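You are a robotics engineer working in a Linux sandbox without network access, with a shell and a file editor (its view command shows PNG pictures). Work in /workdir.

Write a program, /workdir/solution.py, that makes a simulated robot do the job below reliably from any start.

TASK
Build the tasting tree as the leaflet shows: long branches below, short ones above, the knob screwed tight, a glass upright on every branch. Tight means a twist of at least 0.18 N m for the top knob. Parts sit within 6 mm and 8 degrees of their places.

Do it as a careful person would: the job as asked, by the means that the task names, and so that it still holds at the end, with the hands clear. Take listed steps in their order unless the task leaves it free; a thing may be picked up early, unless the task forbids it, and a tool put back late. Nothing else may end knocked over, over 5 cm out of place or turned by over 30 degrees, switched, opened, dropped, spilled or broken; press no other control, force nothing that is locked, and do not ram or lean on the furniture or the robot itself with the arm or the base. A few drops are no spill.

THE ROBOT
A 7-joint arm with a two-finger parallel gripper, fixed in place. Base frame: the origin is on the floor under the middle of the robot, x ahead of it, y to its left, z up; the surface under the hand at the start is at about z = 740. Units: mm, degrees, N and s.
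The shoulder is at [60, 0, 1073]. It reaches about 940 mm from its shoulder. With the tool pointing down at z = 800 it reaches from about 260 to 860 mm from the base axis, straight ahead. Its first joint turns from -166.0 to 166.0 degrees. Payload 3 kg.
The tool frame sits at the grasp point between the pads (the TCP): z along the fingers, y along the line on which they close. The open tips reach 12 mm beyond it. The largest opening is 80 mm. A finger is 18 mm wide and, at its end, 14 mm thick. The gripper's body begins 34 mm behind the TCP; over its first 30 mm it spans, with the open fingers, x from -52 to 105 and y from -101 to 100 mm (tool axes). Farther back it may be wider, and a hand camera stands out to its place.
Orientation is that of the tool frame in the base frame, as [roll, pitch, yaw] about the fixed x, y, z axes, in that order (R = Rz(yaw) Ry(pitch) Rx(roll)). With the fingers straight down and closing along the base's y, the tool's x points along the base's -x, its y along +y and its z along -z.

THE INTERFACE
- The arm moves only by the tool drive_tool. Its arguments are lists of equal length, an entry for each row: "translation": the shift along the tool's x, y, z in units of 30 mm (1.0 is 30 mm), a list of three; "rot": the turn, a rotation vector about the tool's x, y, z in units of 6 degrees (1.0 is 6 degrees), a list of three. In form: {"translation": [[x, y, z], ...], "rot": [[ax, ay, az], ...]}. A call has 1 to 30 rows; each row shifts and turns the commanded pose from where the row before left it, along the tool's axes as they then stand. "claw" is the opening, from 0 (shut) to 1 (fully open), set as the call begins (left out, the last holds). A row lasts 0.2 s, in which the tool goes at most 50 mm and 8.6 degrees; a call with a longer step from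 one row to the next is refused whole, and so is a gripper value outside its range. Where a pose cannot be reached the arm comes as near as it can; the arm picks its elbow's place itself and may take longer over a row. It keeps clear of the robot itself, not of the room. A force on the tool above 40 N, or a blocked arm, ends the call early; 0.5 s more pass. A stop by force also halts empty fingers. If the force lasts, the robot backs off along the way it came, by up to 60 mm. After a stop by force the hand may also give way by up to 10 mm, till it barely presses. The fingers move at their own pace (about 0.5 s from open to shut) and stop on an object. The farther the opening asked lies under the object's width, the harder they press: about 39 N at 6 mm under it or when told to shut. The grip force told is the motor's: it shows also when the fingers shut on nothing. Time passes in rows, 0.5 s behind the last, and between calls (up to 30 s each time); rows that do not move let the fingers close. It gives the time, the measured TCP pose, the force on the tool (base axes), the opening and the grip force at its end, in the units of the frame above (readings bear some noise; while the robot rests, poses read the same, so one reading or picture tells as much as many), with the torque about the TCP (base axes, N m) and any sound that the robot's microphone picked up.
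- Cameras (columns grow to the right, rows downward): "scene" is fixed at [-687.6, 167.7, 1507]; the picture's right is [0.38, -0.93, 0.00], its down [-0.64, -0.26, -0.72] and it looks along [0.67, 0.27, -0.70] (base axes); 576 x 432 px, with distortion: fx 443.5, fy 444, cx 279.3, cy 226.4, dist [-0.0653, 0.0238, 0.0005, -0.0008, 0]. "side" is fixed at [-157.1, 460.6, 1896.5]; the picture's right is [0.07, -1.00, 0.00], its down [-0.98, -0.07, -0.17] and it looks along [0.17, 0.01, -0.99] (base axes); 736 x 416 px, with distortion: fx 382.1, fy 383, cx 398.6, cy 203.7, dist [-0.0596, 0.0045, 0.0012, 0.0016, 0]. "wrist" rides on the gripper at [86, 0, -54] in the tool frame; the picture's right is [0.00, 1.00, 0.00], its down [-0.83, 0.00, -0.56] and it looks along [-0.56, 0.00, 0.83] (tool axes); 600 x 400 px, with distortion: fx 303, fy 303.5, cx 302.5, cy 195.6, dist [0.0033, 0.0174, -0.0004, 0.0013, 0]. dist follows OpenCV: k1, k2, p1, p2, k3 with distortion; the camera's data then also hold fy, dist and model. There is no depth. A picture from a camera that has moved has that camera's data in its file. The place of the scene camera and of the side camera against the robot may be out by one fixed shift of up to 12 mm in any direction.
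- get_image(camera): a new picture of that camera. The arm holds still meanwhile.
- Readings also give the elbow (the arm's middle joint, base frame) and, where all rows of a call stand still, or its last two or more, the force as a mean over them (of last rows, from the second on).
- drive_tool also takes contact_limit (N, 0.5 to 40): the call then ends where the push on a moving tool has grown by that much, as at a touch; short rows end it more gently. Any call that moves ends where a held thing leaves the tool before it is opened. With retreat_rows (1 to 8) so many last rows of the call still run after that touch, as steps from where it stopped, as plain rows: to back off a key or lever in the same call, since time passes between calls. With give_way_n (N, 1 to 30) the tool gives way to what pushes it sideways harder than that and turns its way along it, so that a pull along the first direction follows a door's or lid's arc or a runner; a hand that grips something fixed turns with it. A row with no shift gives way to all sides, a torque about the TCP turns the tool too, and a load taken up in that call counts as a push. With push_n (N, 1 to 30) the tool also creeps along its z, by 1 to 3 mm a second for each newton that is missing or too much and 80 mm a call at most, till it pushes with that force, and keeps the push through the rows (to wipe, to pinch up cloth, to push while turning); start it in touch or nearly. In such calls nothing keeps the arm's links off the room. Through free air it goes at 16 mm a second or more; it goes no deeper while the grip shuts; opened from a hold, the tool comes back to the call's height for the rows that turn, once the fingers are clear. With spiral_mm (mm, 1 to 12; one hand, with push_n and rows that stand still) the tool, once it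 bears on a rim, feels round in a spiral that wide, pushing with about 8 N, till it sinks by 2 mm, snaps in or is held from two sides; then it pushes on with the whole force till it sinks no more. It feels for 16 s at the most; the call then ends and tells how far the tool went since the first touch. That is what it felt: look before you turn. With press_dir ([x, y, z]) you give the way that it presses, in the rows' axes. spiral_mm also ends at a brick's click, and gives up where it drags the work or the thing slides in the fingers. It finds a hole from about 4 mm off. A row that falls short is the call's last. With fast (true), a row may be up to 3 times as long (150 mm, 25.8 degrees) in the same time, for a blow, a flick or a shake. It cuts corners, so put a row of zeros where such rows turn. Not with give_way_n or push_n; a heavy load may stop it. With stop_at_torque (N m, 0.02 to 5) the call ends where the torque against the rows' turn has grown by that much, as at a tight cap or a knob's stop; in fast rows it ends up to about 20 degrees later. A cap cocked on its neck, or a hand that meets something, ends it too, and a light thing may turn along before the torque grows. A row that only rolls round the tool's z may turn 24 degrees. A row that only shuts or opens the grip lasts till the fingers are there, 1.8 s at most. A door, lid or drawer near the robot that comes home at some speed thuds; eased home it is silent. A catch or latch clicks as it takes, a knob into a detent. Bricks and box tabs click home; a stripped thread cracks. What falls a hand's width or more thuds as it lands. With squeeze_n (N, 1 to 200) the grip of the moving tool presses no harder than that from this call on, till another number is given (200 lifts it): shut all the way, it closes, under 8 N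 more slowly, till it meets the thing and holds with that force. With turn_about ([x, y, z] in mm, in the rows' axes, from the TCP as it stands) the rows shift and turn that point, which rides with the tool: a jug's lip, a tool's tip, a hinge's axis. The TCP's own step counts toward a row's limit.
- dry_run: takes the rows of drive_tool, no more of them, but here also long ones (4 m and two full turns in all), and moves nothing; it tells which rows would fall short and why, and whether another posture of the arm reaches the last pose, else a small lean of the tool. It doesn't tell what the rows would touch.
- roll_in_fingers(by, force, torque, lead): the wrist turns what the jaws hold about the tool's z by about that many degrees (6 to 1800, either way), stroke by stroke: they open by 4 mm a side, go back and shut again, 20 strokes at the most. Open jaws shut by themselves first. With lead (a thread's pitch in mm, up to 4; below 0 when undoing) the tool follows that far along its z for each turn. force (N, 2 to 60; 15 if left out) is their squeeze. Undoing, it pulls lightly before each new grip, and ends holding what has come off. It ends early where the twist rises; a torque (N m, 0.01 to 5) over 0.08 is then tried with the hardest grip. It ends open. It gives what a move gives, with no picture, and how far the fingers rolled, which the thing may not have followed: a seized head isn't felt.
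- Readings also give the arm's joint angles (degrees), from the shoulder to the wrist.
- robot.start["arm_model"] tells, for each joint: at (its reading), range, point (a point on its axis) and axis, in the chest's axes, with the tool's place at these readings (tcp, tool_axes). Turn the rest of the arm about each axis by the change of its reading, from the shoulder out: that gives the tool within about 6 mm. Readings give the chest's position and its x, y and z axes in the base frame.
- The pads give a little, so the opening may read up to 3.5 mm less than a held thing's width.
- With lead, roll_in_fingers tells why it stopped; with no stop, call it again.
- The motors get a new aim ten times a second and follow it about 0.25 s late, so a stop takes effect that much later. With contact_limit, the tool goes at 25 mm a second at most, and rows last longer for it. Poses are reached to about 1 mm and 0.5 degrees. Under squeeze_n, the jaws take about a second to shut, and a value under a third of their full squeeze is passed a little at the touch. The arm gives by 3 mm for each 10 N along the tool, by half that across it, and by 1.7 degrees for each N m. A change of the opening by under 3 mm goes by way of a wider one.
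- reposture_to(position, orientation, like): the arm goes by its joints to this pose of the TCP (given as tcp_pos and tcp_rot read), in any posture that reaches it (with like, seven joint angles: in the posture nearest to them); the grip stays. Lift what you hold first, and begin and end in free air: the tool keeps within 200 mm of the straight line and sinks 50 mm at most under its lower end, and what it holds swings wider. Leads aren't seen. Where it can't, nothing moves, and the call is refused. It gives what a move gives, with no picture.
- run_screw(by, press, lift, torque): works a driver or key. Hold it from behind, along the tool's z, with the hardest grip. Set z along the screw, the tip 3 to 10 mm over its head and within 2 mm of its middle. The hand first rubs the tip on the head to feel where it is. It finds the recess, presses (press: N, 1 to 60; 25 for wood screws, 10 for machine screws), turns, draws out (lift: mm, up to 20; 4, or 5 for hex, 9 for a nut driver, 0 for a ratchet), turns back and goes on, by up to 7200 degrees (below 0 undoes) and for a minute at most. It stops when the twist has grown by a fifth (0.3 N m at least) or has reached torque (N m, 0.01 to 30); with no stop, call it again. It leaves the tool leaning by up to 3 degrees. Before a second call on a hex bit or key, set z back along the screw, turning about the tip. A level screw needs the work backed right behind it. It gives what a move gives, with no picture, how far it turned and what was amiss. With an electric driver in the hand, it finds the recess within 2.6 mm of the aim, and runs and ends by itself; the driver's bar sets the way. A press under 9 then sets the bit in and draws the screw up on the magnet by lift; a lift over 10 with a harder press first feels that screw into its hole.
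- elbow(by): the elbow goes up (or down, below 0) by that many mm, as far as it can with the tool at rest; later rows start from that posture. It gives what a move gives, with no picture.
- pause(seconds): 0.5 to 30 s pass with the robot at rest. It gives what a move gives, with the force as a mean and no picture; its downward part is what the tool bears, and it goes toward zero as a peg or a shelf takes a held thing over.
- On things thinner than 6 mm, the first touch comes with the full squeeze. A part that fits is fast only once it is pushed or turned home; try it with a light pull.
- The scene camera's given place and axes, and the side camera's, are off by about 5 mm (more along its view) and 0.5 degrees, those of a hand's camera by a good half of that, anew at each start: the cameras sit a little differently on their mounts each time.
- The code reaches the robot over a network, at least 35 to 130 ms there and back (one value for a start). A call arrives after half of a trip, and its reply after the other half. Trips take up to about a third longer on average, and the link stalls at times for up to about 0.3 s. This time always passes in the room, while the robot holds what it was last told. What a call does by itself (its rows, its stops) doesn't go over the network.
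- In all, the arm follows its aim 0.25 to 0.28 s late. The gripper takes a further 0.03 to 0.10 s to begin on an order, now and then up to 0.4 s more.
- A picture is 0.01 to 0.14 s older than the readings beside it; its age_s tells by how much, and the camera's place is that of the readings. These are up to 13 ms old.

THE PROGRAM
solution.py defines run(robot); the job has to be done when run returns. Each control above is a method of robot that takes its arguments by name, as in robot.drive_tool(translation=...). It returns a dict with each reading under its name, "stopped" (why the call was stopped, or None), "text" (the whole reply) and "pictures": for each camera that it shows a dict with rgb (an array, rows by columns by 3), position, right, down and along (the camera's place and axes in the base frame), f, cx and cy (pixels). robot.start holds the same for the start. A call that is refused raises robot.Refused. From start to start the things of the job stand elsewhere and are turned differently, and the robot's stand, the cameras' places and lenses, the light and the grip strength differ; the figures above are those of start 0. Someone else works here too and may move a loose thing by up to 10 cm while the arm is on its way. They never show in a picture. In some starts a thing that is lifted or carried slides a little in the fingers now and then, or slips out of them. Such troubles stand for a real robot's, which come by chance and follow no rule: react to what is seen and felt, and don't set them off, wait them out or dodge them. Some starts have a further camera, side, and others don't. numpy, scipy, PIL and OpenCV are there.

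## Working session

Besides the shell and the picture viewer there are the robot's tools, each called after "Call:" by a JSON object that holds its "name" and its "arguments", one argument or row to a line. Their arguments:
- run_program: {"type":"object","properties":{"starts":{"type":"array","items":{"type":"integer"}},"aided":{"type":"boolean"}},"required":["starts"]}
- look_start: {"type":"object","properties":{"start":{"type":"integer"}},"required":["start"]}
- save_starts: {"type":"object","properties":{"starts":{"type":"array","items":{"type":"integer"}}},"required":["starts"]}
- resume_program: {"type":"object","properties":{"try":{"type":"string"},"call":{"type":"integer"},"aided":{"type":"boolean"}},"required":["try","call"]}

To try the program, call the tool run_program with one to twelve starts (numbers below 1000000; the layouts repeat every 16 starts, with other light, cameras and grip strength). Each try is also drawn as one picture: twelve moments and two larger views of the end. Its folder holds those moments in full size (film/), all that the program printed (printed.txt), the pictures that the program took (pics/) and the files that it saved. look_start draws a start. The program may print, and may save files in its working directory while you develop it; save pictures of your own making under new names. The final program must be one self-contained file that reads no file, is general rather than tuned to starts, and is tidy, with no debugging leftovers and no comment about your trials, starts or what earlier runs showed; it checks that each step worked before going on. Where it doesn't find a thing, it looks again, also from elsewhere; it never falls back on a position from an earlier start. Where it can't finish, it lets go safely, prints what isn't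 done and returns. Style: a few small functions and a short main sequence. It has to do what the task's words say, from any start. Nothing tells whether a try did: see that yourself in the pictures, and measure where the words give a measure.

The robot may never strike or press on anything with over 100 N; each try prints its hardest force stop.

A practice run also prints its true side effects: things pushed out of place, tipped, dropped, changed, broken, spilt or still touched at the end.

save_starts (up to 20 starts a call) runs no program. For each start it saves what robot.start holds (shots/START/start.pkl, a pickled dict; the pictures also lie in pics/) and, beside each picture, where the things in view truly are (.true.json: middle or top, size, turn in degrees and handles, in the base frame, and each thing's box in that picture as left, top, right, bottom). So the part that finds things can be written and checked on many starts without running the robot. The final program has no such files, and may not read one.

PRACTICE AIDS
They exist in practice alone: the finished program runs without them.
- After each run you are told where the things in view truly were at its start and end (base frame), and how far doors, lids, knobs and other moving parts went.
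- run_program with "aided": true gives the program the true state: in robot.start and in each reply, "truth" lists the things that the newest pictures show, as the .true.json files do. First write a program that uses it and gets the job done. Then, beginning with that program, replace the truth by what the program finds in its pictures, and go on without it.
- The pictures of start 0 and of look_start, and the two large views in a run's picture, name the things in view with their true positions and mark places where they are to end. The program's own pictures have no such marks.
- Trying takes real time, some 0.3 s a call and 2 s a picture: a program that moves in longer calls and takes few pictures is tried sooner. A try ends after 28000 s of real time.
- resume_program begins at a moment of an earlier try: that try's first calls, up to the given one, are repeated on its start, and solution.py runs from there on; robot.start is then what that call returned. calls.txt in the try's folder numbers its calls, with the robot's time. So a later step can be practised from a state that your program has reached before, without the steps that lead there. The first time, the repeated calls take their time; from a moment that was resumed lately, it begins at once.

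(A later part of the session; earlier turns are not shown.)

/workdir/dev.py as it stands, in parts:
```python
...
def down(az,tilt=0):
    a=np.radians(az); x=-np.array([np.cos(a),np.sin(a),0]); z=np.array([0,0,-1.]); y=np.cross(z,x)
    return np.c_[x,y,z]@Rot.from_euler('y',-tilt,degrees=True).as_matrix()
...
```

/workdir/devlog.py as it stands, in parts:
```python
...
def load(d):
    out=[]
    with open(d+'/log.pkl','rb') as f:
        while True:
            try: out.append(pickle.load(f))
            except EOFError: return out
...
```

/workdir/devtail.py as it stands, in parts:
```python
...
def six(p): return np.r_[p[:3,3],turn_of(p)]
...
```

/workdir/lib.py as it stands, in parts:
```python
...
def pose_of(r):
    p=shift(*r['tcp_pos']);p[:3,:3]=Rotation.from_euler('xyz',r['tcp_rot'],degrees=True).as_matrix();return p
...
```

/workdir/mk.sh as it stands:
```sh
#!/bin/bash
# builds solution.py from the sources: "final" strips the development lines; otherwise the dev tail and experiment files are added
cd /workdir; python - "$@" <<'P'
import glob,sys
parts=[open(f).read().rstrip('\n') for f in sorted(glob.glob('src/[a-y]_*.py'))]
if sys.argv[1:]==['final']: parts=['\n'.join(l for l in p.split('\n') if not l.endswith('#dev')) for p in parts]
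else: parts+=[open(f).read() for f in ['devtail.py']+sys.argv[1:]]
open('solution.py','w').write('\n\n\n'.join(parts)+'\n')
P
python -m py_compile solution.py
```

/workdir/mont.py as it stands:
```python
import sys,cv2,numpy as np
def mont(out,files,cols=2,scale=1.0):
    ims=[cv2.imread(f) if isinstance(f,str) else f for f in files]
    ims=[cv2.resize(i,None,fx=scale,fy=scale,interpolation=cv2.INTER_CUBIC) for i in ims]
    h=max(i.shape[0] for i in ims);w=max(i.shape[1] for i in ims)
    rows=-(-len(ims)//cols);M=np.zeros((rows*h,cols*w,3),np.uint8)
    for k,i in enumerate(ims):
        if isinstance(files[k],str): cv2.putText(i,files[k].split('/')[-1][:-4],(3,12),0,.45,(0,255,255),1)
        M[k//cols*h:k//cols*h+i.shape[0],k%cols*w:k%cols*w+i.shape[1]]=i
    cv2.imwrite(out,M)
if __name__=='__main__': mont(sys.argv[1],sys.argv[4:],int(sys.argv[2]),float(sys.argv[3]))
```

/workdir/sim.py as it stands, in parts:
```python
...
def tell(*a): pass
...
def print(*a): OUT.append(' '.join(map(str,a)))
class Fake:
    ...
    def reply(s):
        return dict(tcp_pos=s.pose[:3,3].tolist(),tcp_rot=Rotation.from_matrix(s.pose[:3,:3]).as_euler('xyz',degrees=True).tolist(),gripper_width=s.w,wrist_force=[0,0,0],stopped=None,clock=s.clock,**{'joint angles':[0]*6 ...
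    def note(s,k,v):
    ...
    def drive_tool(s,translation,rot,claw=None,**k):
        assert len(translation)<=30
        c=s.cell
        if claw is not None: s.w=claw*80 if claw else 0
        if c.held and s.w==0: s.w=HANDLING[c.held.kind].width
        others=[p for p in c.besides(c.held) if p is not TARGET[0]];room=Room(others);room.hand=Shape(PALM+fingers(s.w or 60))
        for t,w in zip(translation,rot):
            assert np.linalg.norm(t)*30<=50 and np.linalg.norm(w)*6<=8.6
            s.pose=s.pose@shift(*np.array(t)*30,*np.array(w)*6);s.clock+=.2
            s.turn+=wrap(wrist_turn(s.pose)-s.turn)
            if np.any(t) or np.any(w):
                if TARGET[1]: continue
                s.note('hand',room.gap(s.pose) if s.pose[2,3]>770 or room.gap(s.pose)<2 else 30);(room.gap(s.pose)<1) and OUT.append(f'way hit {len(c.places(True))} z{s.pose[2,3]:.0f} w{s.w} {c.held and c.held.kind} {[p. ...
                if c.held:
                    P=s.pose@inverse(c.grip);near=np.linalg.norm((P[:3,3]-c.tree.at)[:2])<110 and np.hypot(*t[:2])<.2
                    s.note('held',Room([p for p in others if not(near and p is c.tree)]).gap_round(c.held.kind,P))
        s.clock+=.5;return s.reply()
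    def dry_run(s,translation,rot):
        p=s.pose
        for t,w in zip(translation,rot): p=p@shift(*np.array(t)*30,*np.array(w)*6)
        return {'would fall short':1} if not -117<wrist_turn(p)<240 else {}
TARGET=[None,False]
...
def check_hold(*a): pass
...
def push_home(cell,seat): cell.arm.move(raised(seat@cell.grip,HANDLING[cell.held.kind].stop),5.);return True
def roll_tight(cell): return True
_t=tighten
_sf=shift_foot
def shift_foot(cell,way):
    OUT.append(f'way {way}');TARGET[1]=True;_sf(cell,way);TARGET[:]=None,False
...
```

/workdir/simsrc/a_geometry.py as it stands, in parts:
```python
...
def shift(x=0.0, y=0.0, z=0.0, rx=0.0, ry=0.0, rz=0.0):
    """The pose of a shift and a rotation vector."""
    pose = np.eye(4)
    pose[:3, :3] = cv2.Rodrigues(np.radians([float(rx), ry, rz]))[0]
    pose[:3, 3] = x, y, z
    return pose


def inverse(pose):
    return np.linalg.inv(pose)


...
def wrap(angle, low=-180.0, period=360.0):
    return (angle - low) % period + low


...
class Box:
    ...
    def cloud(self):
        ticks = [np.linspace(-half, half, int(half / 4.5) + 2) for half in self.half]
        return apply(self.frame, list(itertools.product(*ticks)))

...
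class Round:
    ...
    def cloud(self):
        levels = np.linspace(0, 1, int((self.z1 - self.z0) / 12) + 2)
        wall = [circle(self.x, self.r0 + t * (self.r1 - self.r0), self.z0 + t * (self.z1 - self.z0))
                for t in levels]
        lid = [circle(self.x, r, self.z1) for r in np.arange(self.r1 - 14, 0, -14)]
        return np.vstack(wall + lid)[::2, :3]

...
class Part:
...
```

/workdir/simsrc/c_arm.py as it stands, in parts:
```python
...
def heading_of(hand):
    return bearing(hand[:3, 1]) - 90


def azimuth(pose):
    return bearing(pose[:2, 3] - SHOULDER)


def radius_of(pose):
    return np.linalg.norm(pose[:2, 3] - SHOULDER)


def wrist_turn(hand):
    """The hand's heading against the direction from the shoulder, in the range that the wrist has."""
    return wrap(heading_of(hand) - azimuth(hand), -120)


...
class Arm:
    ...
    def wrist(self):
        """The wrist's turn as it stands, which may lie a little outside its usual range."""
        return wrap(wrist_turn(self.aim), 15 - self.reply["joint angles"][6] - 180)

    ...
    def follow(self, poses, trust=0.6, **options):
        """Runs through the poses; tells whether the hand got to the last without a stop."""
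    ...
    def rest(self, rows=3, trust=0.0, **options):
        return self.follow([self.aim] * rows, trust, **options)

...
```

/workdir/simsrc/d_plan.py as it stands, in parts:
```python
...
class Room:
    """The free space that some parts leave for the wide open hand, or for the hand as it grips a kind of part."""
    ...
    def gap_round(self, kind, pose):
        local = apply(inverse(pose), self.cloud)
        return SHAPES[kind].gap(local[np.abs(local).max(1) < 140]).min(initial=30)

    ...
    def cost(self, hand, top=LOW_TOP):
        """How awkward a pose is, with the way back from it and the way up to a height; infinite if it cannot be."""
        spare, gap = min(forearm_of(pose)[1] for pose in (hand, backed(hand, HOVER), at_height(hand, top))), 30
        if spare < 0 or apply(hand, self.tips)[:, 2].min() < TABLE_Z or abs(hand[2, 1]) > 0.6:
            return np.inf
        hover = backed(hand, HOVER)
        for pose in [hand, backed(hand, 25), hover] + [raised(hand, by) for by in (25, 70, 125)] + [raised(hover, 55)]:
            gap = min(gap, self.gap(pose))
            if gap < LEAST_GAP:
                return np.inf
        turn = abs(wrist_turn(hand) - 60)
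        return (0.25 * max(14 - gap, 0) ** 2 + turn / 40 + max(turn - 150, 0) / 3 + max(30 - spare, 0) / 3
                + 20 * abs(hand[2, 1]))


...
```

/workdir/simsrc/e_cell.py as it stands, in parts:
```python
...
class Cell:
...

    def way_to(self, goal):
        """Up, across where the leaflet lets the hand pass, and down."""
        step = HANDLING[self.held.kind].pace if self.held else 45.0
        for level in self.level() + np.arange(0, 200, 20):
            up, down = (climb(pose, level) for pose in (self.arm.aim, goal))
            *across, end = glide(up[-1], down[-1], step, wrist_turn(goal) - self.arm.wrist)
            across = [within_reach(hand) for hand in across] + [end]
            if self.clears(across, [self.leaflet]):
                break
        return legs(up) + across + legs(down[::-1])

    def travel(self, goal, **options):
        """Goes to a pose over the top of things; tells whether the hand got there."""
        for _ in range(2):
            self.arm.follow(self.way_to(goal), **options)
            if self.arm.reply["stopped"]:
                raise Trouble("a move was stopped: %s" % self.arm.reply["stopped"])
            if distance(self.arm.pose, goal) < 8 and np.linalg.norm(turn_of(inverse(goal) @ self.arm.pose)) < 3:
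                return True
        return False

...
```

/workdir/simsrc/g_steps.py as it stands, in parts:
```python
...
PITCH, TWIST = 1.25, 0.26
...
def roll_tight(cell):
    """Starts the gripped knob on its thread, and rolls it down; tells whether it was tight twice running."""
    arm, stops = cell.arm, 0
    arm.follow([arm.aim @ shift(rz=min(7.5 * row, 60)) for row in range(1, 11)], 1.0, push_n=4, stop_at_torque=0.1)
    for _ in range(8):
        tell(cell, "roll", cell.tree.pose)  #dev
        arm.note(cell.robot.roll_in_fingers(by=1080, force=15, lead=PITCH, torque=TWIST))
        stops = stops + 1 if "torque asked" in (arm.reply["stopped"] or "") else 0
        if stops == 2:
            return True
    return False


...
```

```bash
cd /workdir && python - <<'P'
import devlog,glob
for d in sorted(glob.glob('runs/0*')):
    try: L=devlog.load(d)
    except Exception as e: continue
    for i,(n,k,r) in enumerate(L):
        if n=='roll_in_fingers':
            print(d,i,k); print('   ',r['text'].replace('\n',' | ')[:900])
P
```

```text
runs/019_start2 152 {'by': 720, 'force': 15, 'lead': 1.0, 'torque': 0.25}
    clock: 371.3 | tcp_pos: [458.5, 497.0, 931.4] | tcp_rot: [-178.9, 0.5, 165.9] | wrist_force: [-0.5, 0.2, -0.2] | mean force: [0.21, -0.34, -0.04] | torque: [0.03, 0.02, -0.01] | gripper_width: 42.1 | gripper_force: 0.1 | joint angles: [45.2, 24.7, 6.9, 106.0, -4.9, 50.4, 68.7] | elbow: [197.3, 153.8, 1324.2] | chest position: [-0.1, 0.0, 1073.1] | chest axes: [[1.0, 0.0, 0.0], [0.0, 1.0, 0.0], [0.0, 0.0, 1.0]] | fingers rolled: 720.0 | strokes: 5
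runs/019_start2 154 {'by': 720, 'force': 15, 'lead': 1.0, 'torque': 0.25}
    clock: 420.1 | tcp_pos: [458.1, 496.8, 931.6] | tcp_rot: [-178.1, 0.7, 165.8] | wrist_force: [-0.4, 0.0, 0.5] | mean force: [-0.04, -0.26, -0.34] | torque: [-0.03, 0.02, 0.03] | gripper_width: 42.1 | gripper_force: 0.0 | joint angles: [44.1, 25.0, 8.2, 105.4, -6.3, 51.4, 69.8] | elbow: [201.1, 153.9, 1325.0] | chest position: [-0.1, 0.0, 1073.1] | chest axes: [[1.0, 0.0, 0.0], [0.0, 1.0, 0.0], [0.0, 0.0, 1.0]] | fingers rolled: 720.0 | strokes: 5
runs/019_start2 156 {'by': 720, 'force': 15, 'lead': 1.0, 'torque': 0.25}
    clock: 474.8 | tcp_pos: [458.6, 497.2, 930.5] | tcp_rot: [-179.3, -1.7, -100.4] | wrist_force: [0.1, 0.3, -0.1] | mean force: [0.12, -0.17, 0.1] | torque: [-0.01, 0.04, 0.0] | gripper_width: 41.9 | gripper_force: 0.0 | joint angles: [30.4, 26.8, 23.4, 105.2, -15.0, 52.1, -18.5] | elbow: [225.0, 132.5, 1320.8] | chest position: [-0.1, 0.0, 1073.1] | chest axes: [[1.0, 0.0, 0.0], [0.0, 1.0, 0.0], [0.0, 0.0, 1.0]] | fingers rolled: 605.0 | strokes: 6 | stopped: the twist at the wrist rose to the torque asked for
runs/025_start20 187 {'by': 1080, 'force': 15, 'lead': 1.25, 'torque': 0.26}
    clock: 489.3 | tcp_pos: [190.8, 512.0, 931.9] | tcp_rot: [-179.9, 0.2, 165.9] | wrist_force: [0.1, -0.4, -0.5] | mean force: [-0.07, 0.12, -0.05] | torque: [-0.02, -0.01, 0.04] | gripper_width: 41.9 | gripper_force: 0.1 | joint angles: [49.2, 9.1, 26.6, 130.7, -6.4, 41.5, 94.4] | elbow: [112.0, 120.4, 1374.5] | chest position: [-0.1, -0.1, 1073.0] | chest axes: [[1.0, 0.0, 0.0], [0.0, 1.0, 0.0], [0.0, 0.0, 1.0]] | fingers rolled: 990.0 | strokes: 7
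runs/025_start20 188 {'by': 1080, 'force': 15, 'lead': 1.25, 'torque': 0.26}
    clock: 548.9 | tcp_pos: [190.9, 511.9, 929.6] | tcp_rot: [180.0, -0.3, 165.3] | wrist_force: [0.2, 0.8, -0.2] | mean force: [0.0, 0.03, -0.01] | torque: [0.01, 0.0, 0.01] | gripper_width: 41.9 | gripper_force: 0.0 | joint angles: [49.0, 9.3, 26.6, 130.9, -5.9, 40.9, 94.5] | elbow: [115.3, 117.1, 1371.6] | chest position: [-0.1, -0.1, 1073.0] | chest axes: [[1.0, 0.0, 0.0], [0.0, 1.0, 0.0], [0.0, 0.0, 1.0]] | fingers rolled: 900.0 | strokes: 6
runs/025_start20 189 {'by': 1080, 'force': 15, 'lead': 1.25, 'torque': 0.26}
    clock: 590.4 | tcp_pos: [191.4, 511.8, 929.3] | tcp_rot: [179.8, 0.2, -48.7] | wrist_force: [-0.3, -0.5, 0.1] | mean force: [-0.12, -0.09, 0.0] | torque: [-0.01, 0.0, -0.01] | gripper_width: 41.8 | gripper_force: 0.0 | joint angles: [33.7, 11.3, 41.9, 130.8, -11.0, 41.3, -48.0] | elbow: [132.2, 110.5, 1368.6] | chest position: [-0.1, -0.1, 1073.0] | chest axes: [[1.0, 0.0, 0.0], [0.0, 1.0, 0.0], [0.0, 0.0, 1.0]] | fingers rolled: 234.0 | strokes: 5 | stopped: the twist at the wrist rose to the torque asked for
runs/025_start20 190 {'by': 1080, 'force': 15, 'lead': 1.25, 'torque': 0.26}
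    clock: 632.5 | tcp_pos: [191.6, 512.2, 930.8] | tcp_rot: [-179.8, 0.0, 88.0] | wrist_force: [-0.1, 0.3, 0.4] | mean force: [-0.18, -0.31, 0.12] | torque: [-0.02, 0.02, -0.02] | gripper_width: 42.2 | gripper_force: 0.2 | joint angles: [11.9, 19.1, 64.1, 129.8, -24.6, 44.3, -175.1] | elbow: [180.3, 100.0, 1360.4] | chest position: [-0.1, -0.1, 1073.0] | chest axes: [[1.0, 0.0, 0.0], [0.0, 1.0, 0.0], [0.0, 0.0, 1.0]] | fingers rolled: 277.0 | strokes: 5 | stopped: the twist at the wrist rose to the torque asked for
```

```bash
cd /workdir && cat e3.py; cat runs/026*/printed.txt | head -80; cat lib.py; ls runs
```

```text
def run(robot):
    arm=Arm(robot)
    for az in (50,85,110):
        for r,z in ((400,1000),(470,1000),(540,1000),(620,1000),(700,1000),(470,820),(620,820)):
            out=[]
            for turn in (-140,-135,-130,-125,215,220,225,230,235):
                poses,now=[arm.aim],arm.wrist
                for t in (45,turn):
                    goal=hand_at(apply(shift(*SHOULDER,rz=az),[r,0,z]),az+t,10)
                    way=glide(poses[-1],goal,40.,t-now,ease=False);poses+=way[::-1][::6][::-1];now=t
                out.append('.' if 'would fall short' in robot.dry_run(**rows_between(poses)) else str(turn))
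            print(az,r,z,' '.join(out))
50 400 1000 -140 -135 -130 -125 215 220 225 230 235
50 470 1000 -140 -135 -130 -125 215 220 225 230 235
50 540 1000 -140 -135 -130 -125 215 220 225 230 235
50 620 1000 -140 -135 -130 -125 215 220 225 230 235
50 700 1000 -140 -135 -130 -125 215 220 225 230 235
50 470 820 -140 -135 -130 -125 215 220 225 230 235
50 620 820 -140 -135 -130 -125 215 220 225 230 235
85 400 1000 -140 -135 -130 -125 215 220 225 230 235
85 470 1000 . -135 -130 -125 215 220 225 230 .
85 540 1000 -140 -135 -130 -125 215 220 225 230 235
85 620 1000 -140 -135 -130 -125 215 220 225 230 235
85 700 1000 -140 -135 -130 -125 215 220 225 230 235
85 470 820 -140 -135 -130 -125 215 220 225 230 235
85 620 820 -140 -135 -130 -125 215 220 225 230 235
110 400 1000 . . . . 215 220 225 230 235
110 470 1000 . . . . 215 220 . . .
110 540 1000 . . . . 215 220 225 230 235
110 620 1000 . . . . 215 220 225 230 235
110 700 1000 . . -130 -125 215 220 225 230 235
110 470 820 . . . . 215 220 225 230 235
110 620 820 . . . -125 215 220 225 230 235
"dev: loads the sources as one module"
import glob as _g
for _f in sorted(_g.glob('/workdir/src/[a-y]_*.py')): exec(compile(open(_f).read(),_f,'exec'))
np.set_printoptions(precision=2,suppress=True,linewidth=170)
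import devlog,json,pickle
from mont import mont
def pose_of(r):
    p=shift(*r['tcp_pos']);p[:3,:3]=Rotation.from_euler('xyz',r['tcp_rot'],degrees=True).as_matrix();return p
def views_of(d,mount=np.eye(4),drift=(0,0,0)):
    L=devlog.load(d);V=[];last=None
    for i,(n,k,r) in enumerate(L):
        if not isinstance(r,dict): continue
        if 'tcp_pos' in r: last=r
        if 'wrist' in (r.get('pictures') or {}):
            v=View(r['pictures']['wrist'],pose_of(last),last['gripper_width']);v.camera=shift(*drift)@v.stated@mount;v.call=i;v.truth=r.get('truth');V.append(v)
    return V,L
NAMES={'tree foot':'foot','trunk sleeve':'sleeve','upper hub':'hub','tasting glass':'glass'}
def truth_part(t):
    k=NAMES.get(t['name'],t['name']);c=t['centre'];p=shift(c[0],c[1],c[2]-t['size'][2]/2,rz=t['yaw'])
    if 'branch' in k: p=p@shift(-(t['size'][0]/2-3.7))
    return Part(k,p)
def draw(view,parts,Z=1,others=None,crop=False,size=400):
    im=(255*(view.lens['rgb'][:,:,::-1]/255.)**.7).astype(np.uint8);uv=[view.outline(p,parts if others is None else others)[1] for p in parts];uv=np.vstack(uv+[np.zeros((0,2))])
    if crop and len(uv):
        lo,hi=uv.min(0),uv.max(0);Z=size/((hi-lo).max()+24);m=(lo+hi)/2;A=np.array([[Z,0,size/2-Z*m[0]],[0,Z,size/2-Z*m[1]]]);sz=(size,size)
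    elif crop: return np.zeros((size,size,3),np.uint8)
    else: A=np.array([[Z,0,0],[0,Z,0.]]);sz=(int(im.shape[1]*Z),int(im.shape[0]*Z))
    im=cv2.warpAffine(im,A,sz,flags=cv2.INTER_CUBIC)
    for u in uv: cv2.circle(im,tuple(np.round((A@np.r_[u,1])*16).astype(int).tolist()),12 if Z>1.2 else 6,(255,0,255),-1,cv2.LINE_AA,4)
    return im
def survey_dir(s): return f'/workdir/runs/00{7 if s<8 else 8}_start{s}'
002_start0
003_start0
004_start0
005_start0
006_start0
007_start0
007_start1
007_start2
007_start3
007_start4
007_start5
007_start6
007_start7
008_start10
008_start11
008_start12
008_start13
008_start14
008_start15
008_start8
008_start9
009_start1
010_start1
011_start1
012_start1
013_start1
014_start1
015_start1
016_start1
017_start1
018_start1
019_start2
020_start2
021_start2
022_start3
023_start4
025_start20
026_start4
```

```bash
cd /workdir && for d in 020_start2 021_start2 022_start3 023_start4; do echo $d; ls runs/$d | tr '\n' ' ' | cut -c1-300; echo; grep -n -i "roll" runs/$d/printed.txt | cut -c1-260; grep -n "roll_in" runs/$d/calls.txt | cut -c1-260; done
```

```text
020_start2
calls.txt film.png p0.ck p1.ck p2.ck p3.ck p4.ck p5.ck p6.ck printed.txt shot000.jpg shot001.jpg shot002.jpg shot003.jpg shot004.jpg shot005.jpg shot006.jpg shot007.jpg shot008.jpg shot009.jpg shot010.jpg shot011.jpg shot012.jpg shot013.jpg shot014.jpg shot015.jpg shot016.jpg shot017.jpg shot018.jpg

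021_start2
calls.txt film.png p0.ck p1.ck p10.ck p11.ck p12.ck p13.ck p14.ck p15.ck p16.ck p17.ck p18.ck p2.ck p3.ck p4.ck p5.ck p6.ck p7.ck p8.ck p9.ck printed.txt shot000.jpg shot001.jpg shot002.jpg shot003.jpg shot004.jpg shot005.jpg shot006.jpg shot007.jpg shot008.jpg shot009.jpg shot010.jpg shot011.jpg sh

90:roll t 501.6 F [-0.08  0.25 -0.06] w 42.0 [ -0.39  -0.26  -2.3   -0.14   0.02 160.  ]  {'fingers rolled': 1000.0, 'strokes': 7}
91:roll t 561.4 F [-0.13 -0.01  0.09] w 42.1 [  0.01  -0.86  -5.4   -0.28  -0.82 160.8 ]  {'fingers rolled': 900.0, 'strokes': 6}
92:roll t 594.9 F [ 0.07  0.05 -0.03] w 42.1 [ -0.19  -0.56  -5.2    0.07  -0.12 -26.6 ] t the wrist rose to the torque asked fo {'fingers rolled': 208.0, 'strokes': 4}
93:roll t 606.5 F [-0.22  0.11 -0.07] w 42.1 [ -0.19  -0.56  -5.     0.08  -0.12 -23.9 ] t the wrist rose to the torque asked fo {'fingers rolled': 1.0, 'strokes': 2}
203:203 501.6 s roll_in_fingers
204:204 561.4 s roll_in_fingers
205:205 594.9 s roll_in_fingers
206:206 606.5 s roll_in_fingers
022_start3
calls.txt e.ck film.png log.pkl printed.txt s.ck shot000.jpg shot001.jpg shot002.jpg shot003.jpg shot004.jpg shot005.jpg shot006.jpg shot007.jpg shot008.jpg shot009.jpg shot010.jpg shot011.jpg shot012.jpg shot013.jpg shot014.jpg shot015.jpg shot016.jpg shot017.jpg shot018.jpg shot019.jpg shot020.jpg

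023_start4
calls.txt e.ck film.png log.pkl printed.txt s.ck shot000.jpg shot001.jpg shot002.jpg shot003.jpg shot004.jpg shot005.jpg shot006.jpg shot007.jpg shot008.jpg shot009.jpg shot010.jpg shot011.jpg shot012.jpg shot013.jpg shot014.jpg shot015.jpg shot016.jpg shot017.jpg shot018.jpg shot019.jpg shot020.jpg
```

```bash
cd /workdir && ls -ld --time-style=full-iso runs/007* runs/008* | cut -c25-; ls -l --time-style=full-iso runs/007_start*/log.pkl | cut -c20-; grep -n "roll_in" src_old1/*; df -h . | tail -1; du -sh runs
```

```text
 4096 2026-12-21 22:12:21.772654246 +0000 runs/007_start0
 4096 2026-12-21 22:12:21.456654230 +0000 runs/007_start1
 4096 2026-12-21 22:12:20.820654197 +0000 runs/007_start2
 4096 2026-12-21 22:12:21.564654236 +0000 runs/007_start3
 4096 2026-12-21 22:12:21.144654214 +0000 runs/007_start4
 4096 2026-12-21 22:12:21.288654221 +0000 runs/007_start5
 4096 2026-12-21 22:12:22.008654259 +0000 runs/007_start6
 4096 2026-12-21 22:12:21.364654225 +0000 runs/007_start7
 4096 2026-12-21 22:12:20.984654206 +0000 runs/008_start10
 4096 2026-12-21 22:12:21.064654210 +0000 runs/008_start11
 4096 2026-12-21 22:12:21.668654241 +0000 runs/008_start12
 4096 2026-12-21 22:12:20.732654193 +0000 runs/008_start13
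 4096 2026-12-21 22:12:21.888654252 +0000 runs/008_start14
 4096 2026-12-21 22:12:20.904654202 +0000 runs/008_start15
 4096 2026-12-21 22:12:22.136654265 +0000 runs/008_start8
 4096 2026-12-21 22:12:21.216654218 +0000 runs/008_start9
agent 8205281 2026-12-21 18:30:40.787699179 +0000 runs/007_start0/log.pkl
agent 8205234 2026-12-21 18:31:03.843699179 +0000 runs/007_start1/log.pkl
agent 8204614 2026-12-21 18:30:37.047699179 +0000 runs/007_start2/log.pkl
agent 8205236 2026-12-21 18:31:02.023699179 +0000 runs/007_start3/log.pkl
agent 8205163 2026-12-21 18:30:38.831699179 +0000 runs/007_start4/log.pkl
agent 8205201 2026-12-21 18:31:01.963699179 +0000 runs/007_start5/log.pkl
agent 8205349 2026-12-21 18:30:38.835699179 +0000 runs/007_start6/log.pkl
agent 8205212 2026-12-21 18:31:01.915699179 +0000 runs/007_start7/log.pkl
src_old1/g_steps.py:166:        arm.note(cell.robot.roll_in_fingers(by=1080, force=15, lead=PITCH, torque=TWIST))
/dev/vda        252G  2.0G   80G   3% /
523M	runs
```

```bash
cd /workdir && ls -l --time-style=full-iso runs/008_start*/log.pkl runs/008_start*/printed.txt | cut -c20-; ls -l --time-style=full-iso runs/007_start0 | cut -c20- | head -20
```

```text
agent 8204765 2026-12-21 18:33:04.875699179 +0000 runs/008_start10/log.pkl
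agent      47 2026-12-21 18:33:04.875699179 +0000 runs/008_start10/printed.txt
agent 8204865 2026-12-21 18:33:03.823699179 +0000 runs/008_start11/log.pkl
agent      47 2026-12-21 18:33:03.823699179 +0000 runs/008_start11/printed.txt
agent 8205242 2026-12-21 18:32:46.079699179 +0000 runs/008_start12/log.pkl
agent      48 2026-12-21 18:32:46.079699179 +0000 runs/008_start12/printed.txt
agent 8204598 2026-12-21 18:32:45.415699179 +0000 runs/008_start13/log.pkl
agent      47 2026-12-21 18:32:45.419699179 +0000 runs/008_start13/printed.txt
agent 8205326 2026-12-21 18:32:46.707699179 +0000 runs/008_start14/log.pkl
agent      48 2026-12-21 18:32:46.711699179 +0000 runs/008_start14/printed.txt
agent 8204686 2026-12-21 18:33:06.535699179 +0000 runs/008_start15/log.pkl
agent      47 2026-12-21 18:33:06.535699179 +0000 runs/008_start15/printed.txt
agent 8205589 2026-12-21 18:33:04.311699179 +0000 runs/008_start8/log.pkl
agent      48 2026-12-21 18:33:04.311699179 +0000 runs/008_start8/printed.txt
agent 8205166 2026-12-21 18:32:45.819699179 +0000 runs/008_start9/log.pkl
agent      48 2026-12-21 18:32:45.819699179 +0000 runs/008_start9/printed.txt

agent     313 1970-01-01 00:00:00.000000000 +0000 calls.txt
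agent  946106 1970-01-01 00:00:00.000000000 +0000 film.png
agent 8205281 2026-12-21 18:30:40.787699179 +0000 log.pkl
agent      48 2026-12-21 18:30:40.787699179 +0000 printed.txt
agent   12981 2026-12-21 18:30:06.571284632 +0000 solution.py
```

```bash
cd /workdir && python - <<'P'
import re
def sub(f,a,b):
    s=open(f).read(); assert s.count(a)==1,(f,a,s.count(a)); open(f,'w').write(s.replace(a,b))
sub('src/c_arm.py','''in the range that the wrist has."""
    return wrap(heading_of(hand) - azimuth(hand), -120)''','''in the range that the wrist has there."""
    return wrap(heading_of(hand) - azimuth(hand), np.interp(azimuth(hand), (88, 110), (-134, -120)))''')
sub('src/c_arm.py','15 - self.reply["joint angles"][6] - 180','-self.reply["joint angles"][6] - 180')
sub('src/d_plan.py','turn = abs(wrist_turn(hand) - 60)','turn = abs(wrist_turn(hand) - 50)')
sub('src/d_plan.py','max(turn - 150, 0) / 3','max(turn - 145, 0) / 3')
sub('src/e_cell.py','''    def way_to(self, goal):
        """Up, across where the leaflet lets the hand pass, and down."""''','''    def way_to(self, goal, turn):
        """Up, across where the leaflet lets the hand pass, and down; the wrist ends at the turn given."""''')
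sub('src/e_cell.py','step, wrist_turn(goal) - self.arm.wrist)','step, turn - self.arm.wrist)')
sub('src/e_cell.py','''        for _ in range(2):
            self.arm.follow(self.way_to(goal), **options)''','''        usual = wrist_turn(goal)
        for turn in [usual, usual] + [other for other in (usual - 360, usual + 360) if -150 < other < 240]:
            self.arm.follow(self.way_to(goal, turn), **options)''')
sub('src/g_steps.py','''def roll_tight(cell):
    """Starts the gripped knob on its thread, and rolls it down; tells whether it was tight twice running."""
    arm, stops = cell.arm, 0
''','''def takes_twist(arm):
    """Whether the knob, turned slowly in the hardest grip, stands up to the twist that counts as tight."""
    arm.rest(5, 1.0, claw=0.0, squeeze_n=200)
    check_hold(arm, "knob")
    start = arm.pose  #dev
    print("  torque", arm.reply["torque"])  #dev
    arm.follow([arm.aim @ shift(rz=0.4 * row) for row in range(1, 31)], stop_at_torque=TWIST)
    print("  twist", arm.reply["torque"], arm.reply["stopped"], six(inverse(start) @ arm.pose), arm.reply["text"][-200:])  #dev
    held = "torque" in (arm.reply["stopped"] or "")
    arm.rest(4, 1.0, claw=0.55)
    return held


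def roll_tight(cell):
    """Starts the gripped knob on its thread, and rolls it down; tells whether it has become tight."""
    arm = cell.arm
''')
sub('src/g_steps.py','''    for _ in range(8):
        tell(cell, "roll"''','''    for _ in range(6):
        tell(cell, "roll"''')
sub('src/g_steps.py','''        stops = stops + 1 if "torque asked" in (arm.reply["stopped"] or "") else 0
        if stops == 2:
            return True''','''        tell(cell, "roll end", cell.tree.pose)  #dev
        if arm.reply["stopped"] and takes_twist(arm):
            return True''')
sub('sim.py',"[75-s.turn]","[-s.turn]")
sub('sim.py',"min(s.turn+117,245-s.turn)","min(s.turn+135,235-s.turn)")
sub('sim.py',"if not -117<wrist_turn(p)<240 else","if not -135<wrist_turn(p)<236 else")
P
python - <<'P'
exec(open('/workdir/lib.py').read())
# relation of j7 to the wrist turn, and stop texts
import glob,collections
rows=[];texts=collections.Counter()
for d in ['runs/025_start20']:
    for n,k,r in devlog.load(d):
        if isinstance(r,dict) and 'joint angles' in r:
            p=pose_of(r);t=heading_of(p)-azimuth(p);j=r['joint angles']
            rows.append((wrap(t+j[6]),j[6]))
            if r.get('stopped'): texts[r['stopped'][14:90]]+=1
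rows=np.array(rows);print(np.percentile(rows[:,0],[0,5,50,95,100]),rows[:,1].min(),rows[:,1].max())
for s in range(16):
    d=pickle.load(open(f'v/lay{s}.pkl','rb'));f=[p for k,p in d['P'] if k=='foot'][0];l=[p for k,p in d['P'] if k=='leaflet'][0]
    print(s,round(azimuth(f)),round(radius_of(f)),'leaflet',round(azimuth(l)),round(radius_of(l)),'gap',round(Room([Part('leaflet',l)]).gap_round('foot',f)),round(KDTree(Part('leaflet',l).cloud[:,:2]).query(f[:2,3])[0]))
P
```

```text
[-24.06 -12.1    6.41  34.1   37.4 ] -209.3 118.9
0 94 573 leaflet 95 772 gap 30 190
1 86 548 leaflet 80 723 gap 30 165
2 45 592 leaflet 45 846 gap 30 250
3 83 619 leaflet 90 829 gap 30 208
4 76 528 leaflet 92 823 gap 30 315
5 82 643 leaflet 73 902 gap 30 193
6 85 504 leaflet 81 720 gap 30 207
7 72 647 leaflet 81 765 gap 30 145
8 81 560 leaflet 84 784 gap 30 223
9 72 595 leaflet 76 724 gap 30 132
10 78 631 leaflet 85 866 gap 30 242
11 37 529 leaflet 36 728 gap 30 194
12 91 553 leaflet 85 756 gap 30 198
13 73 625 leaflet 76 806 gap 30 179
14 82 533 leaflet 73 808 gap 30 243
15 71 642 leaflet 80 892 gap 30 261
```

```bash
cd /workdir && cat > freeze.sh <<'E'
#!/bin/bash
# frozen copy of the sources for background simulations
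cd /workdir; rm -rf simsrc; cp -r src simsrc; sed 's#/workdir/src/#/workdir/simsrc/#' lib.py > simlib.py; sed 's#/workdir/lib.py#/workdir/simlib.py#' sim.py > simrun.py
E
chmod +x freeze.sh; ./freeze.sh; ./mk.sh; (OMP_NUM_THREADS=1 nice -n 19 python simrun.py "range(16)" "[1]" > v/sim1.txt 2>&1 &)
```

```text
(no output)
```

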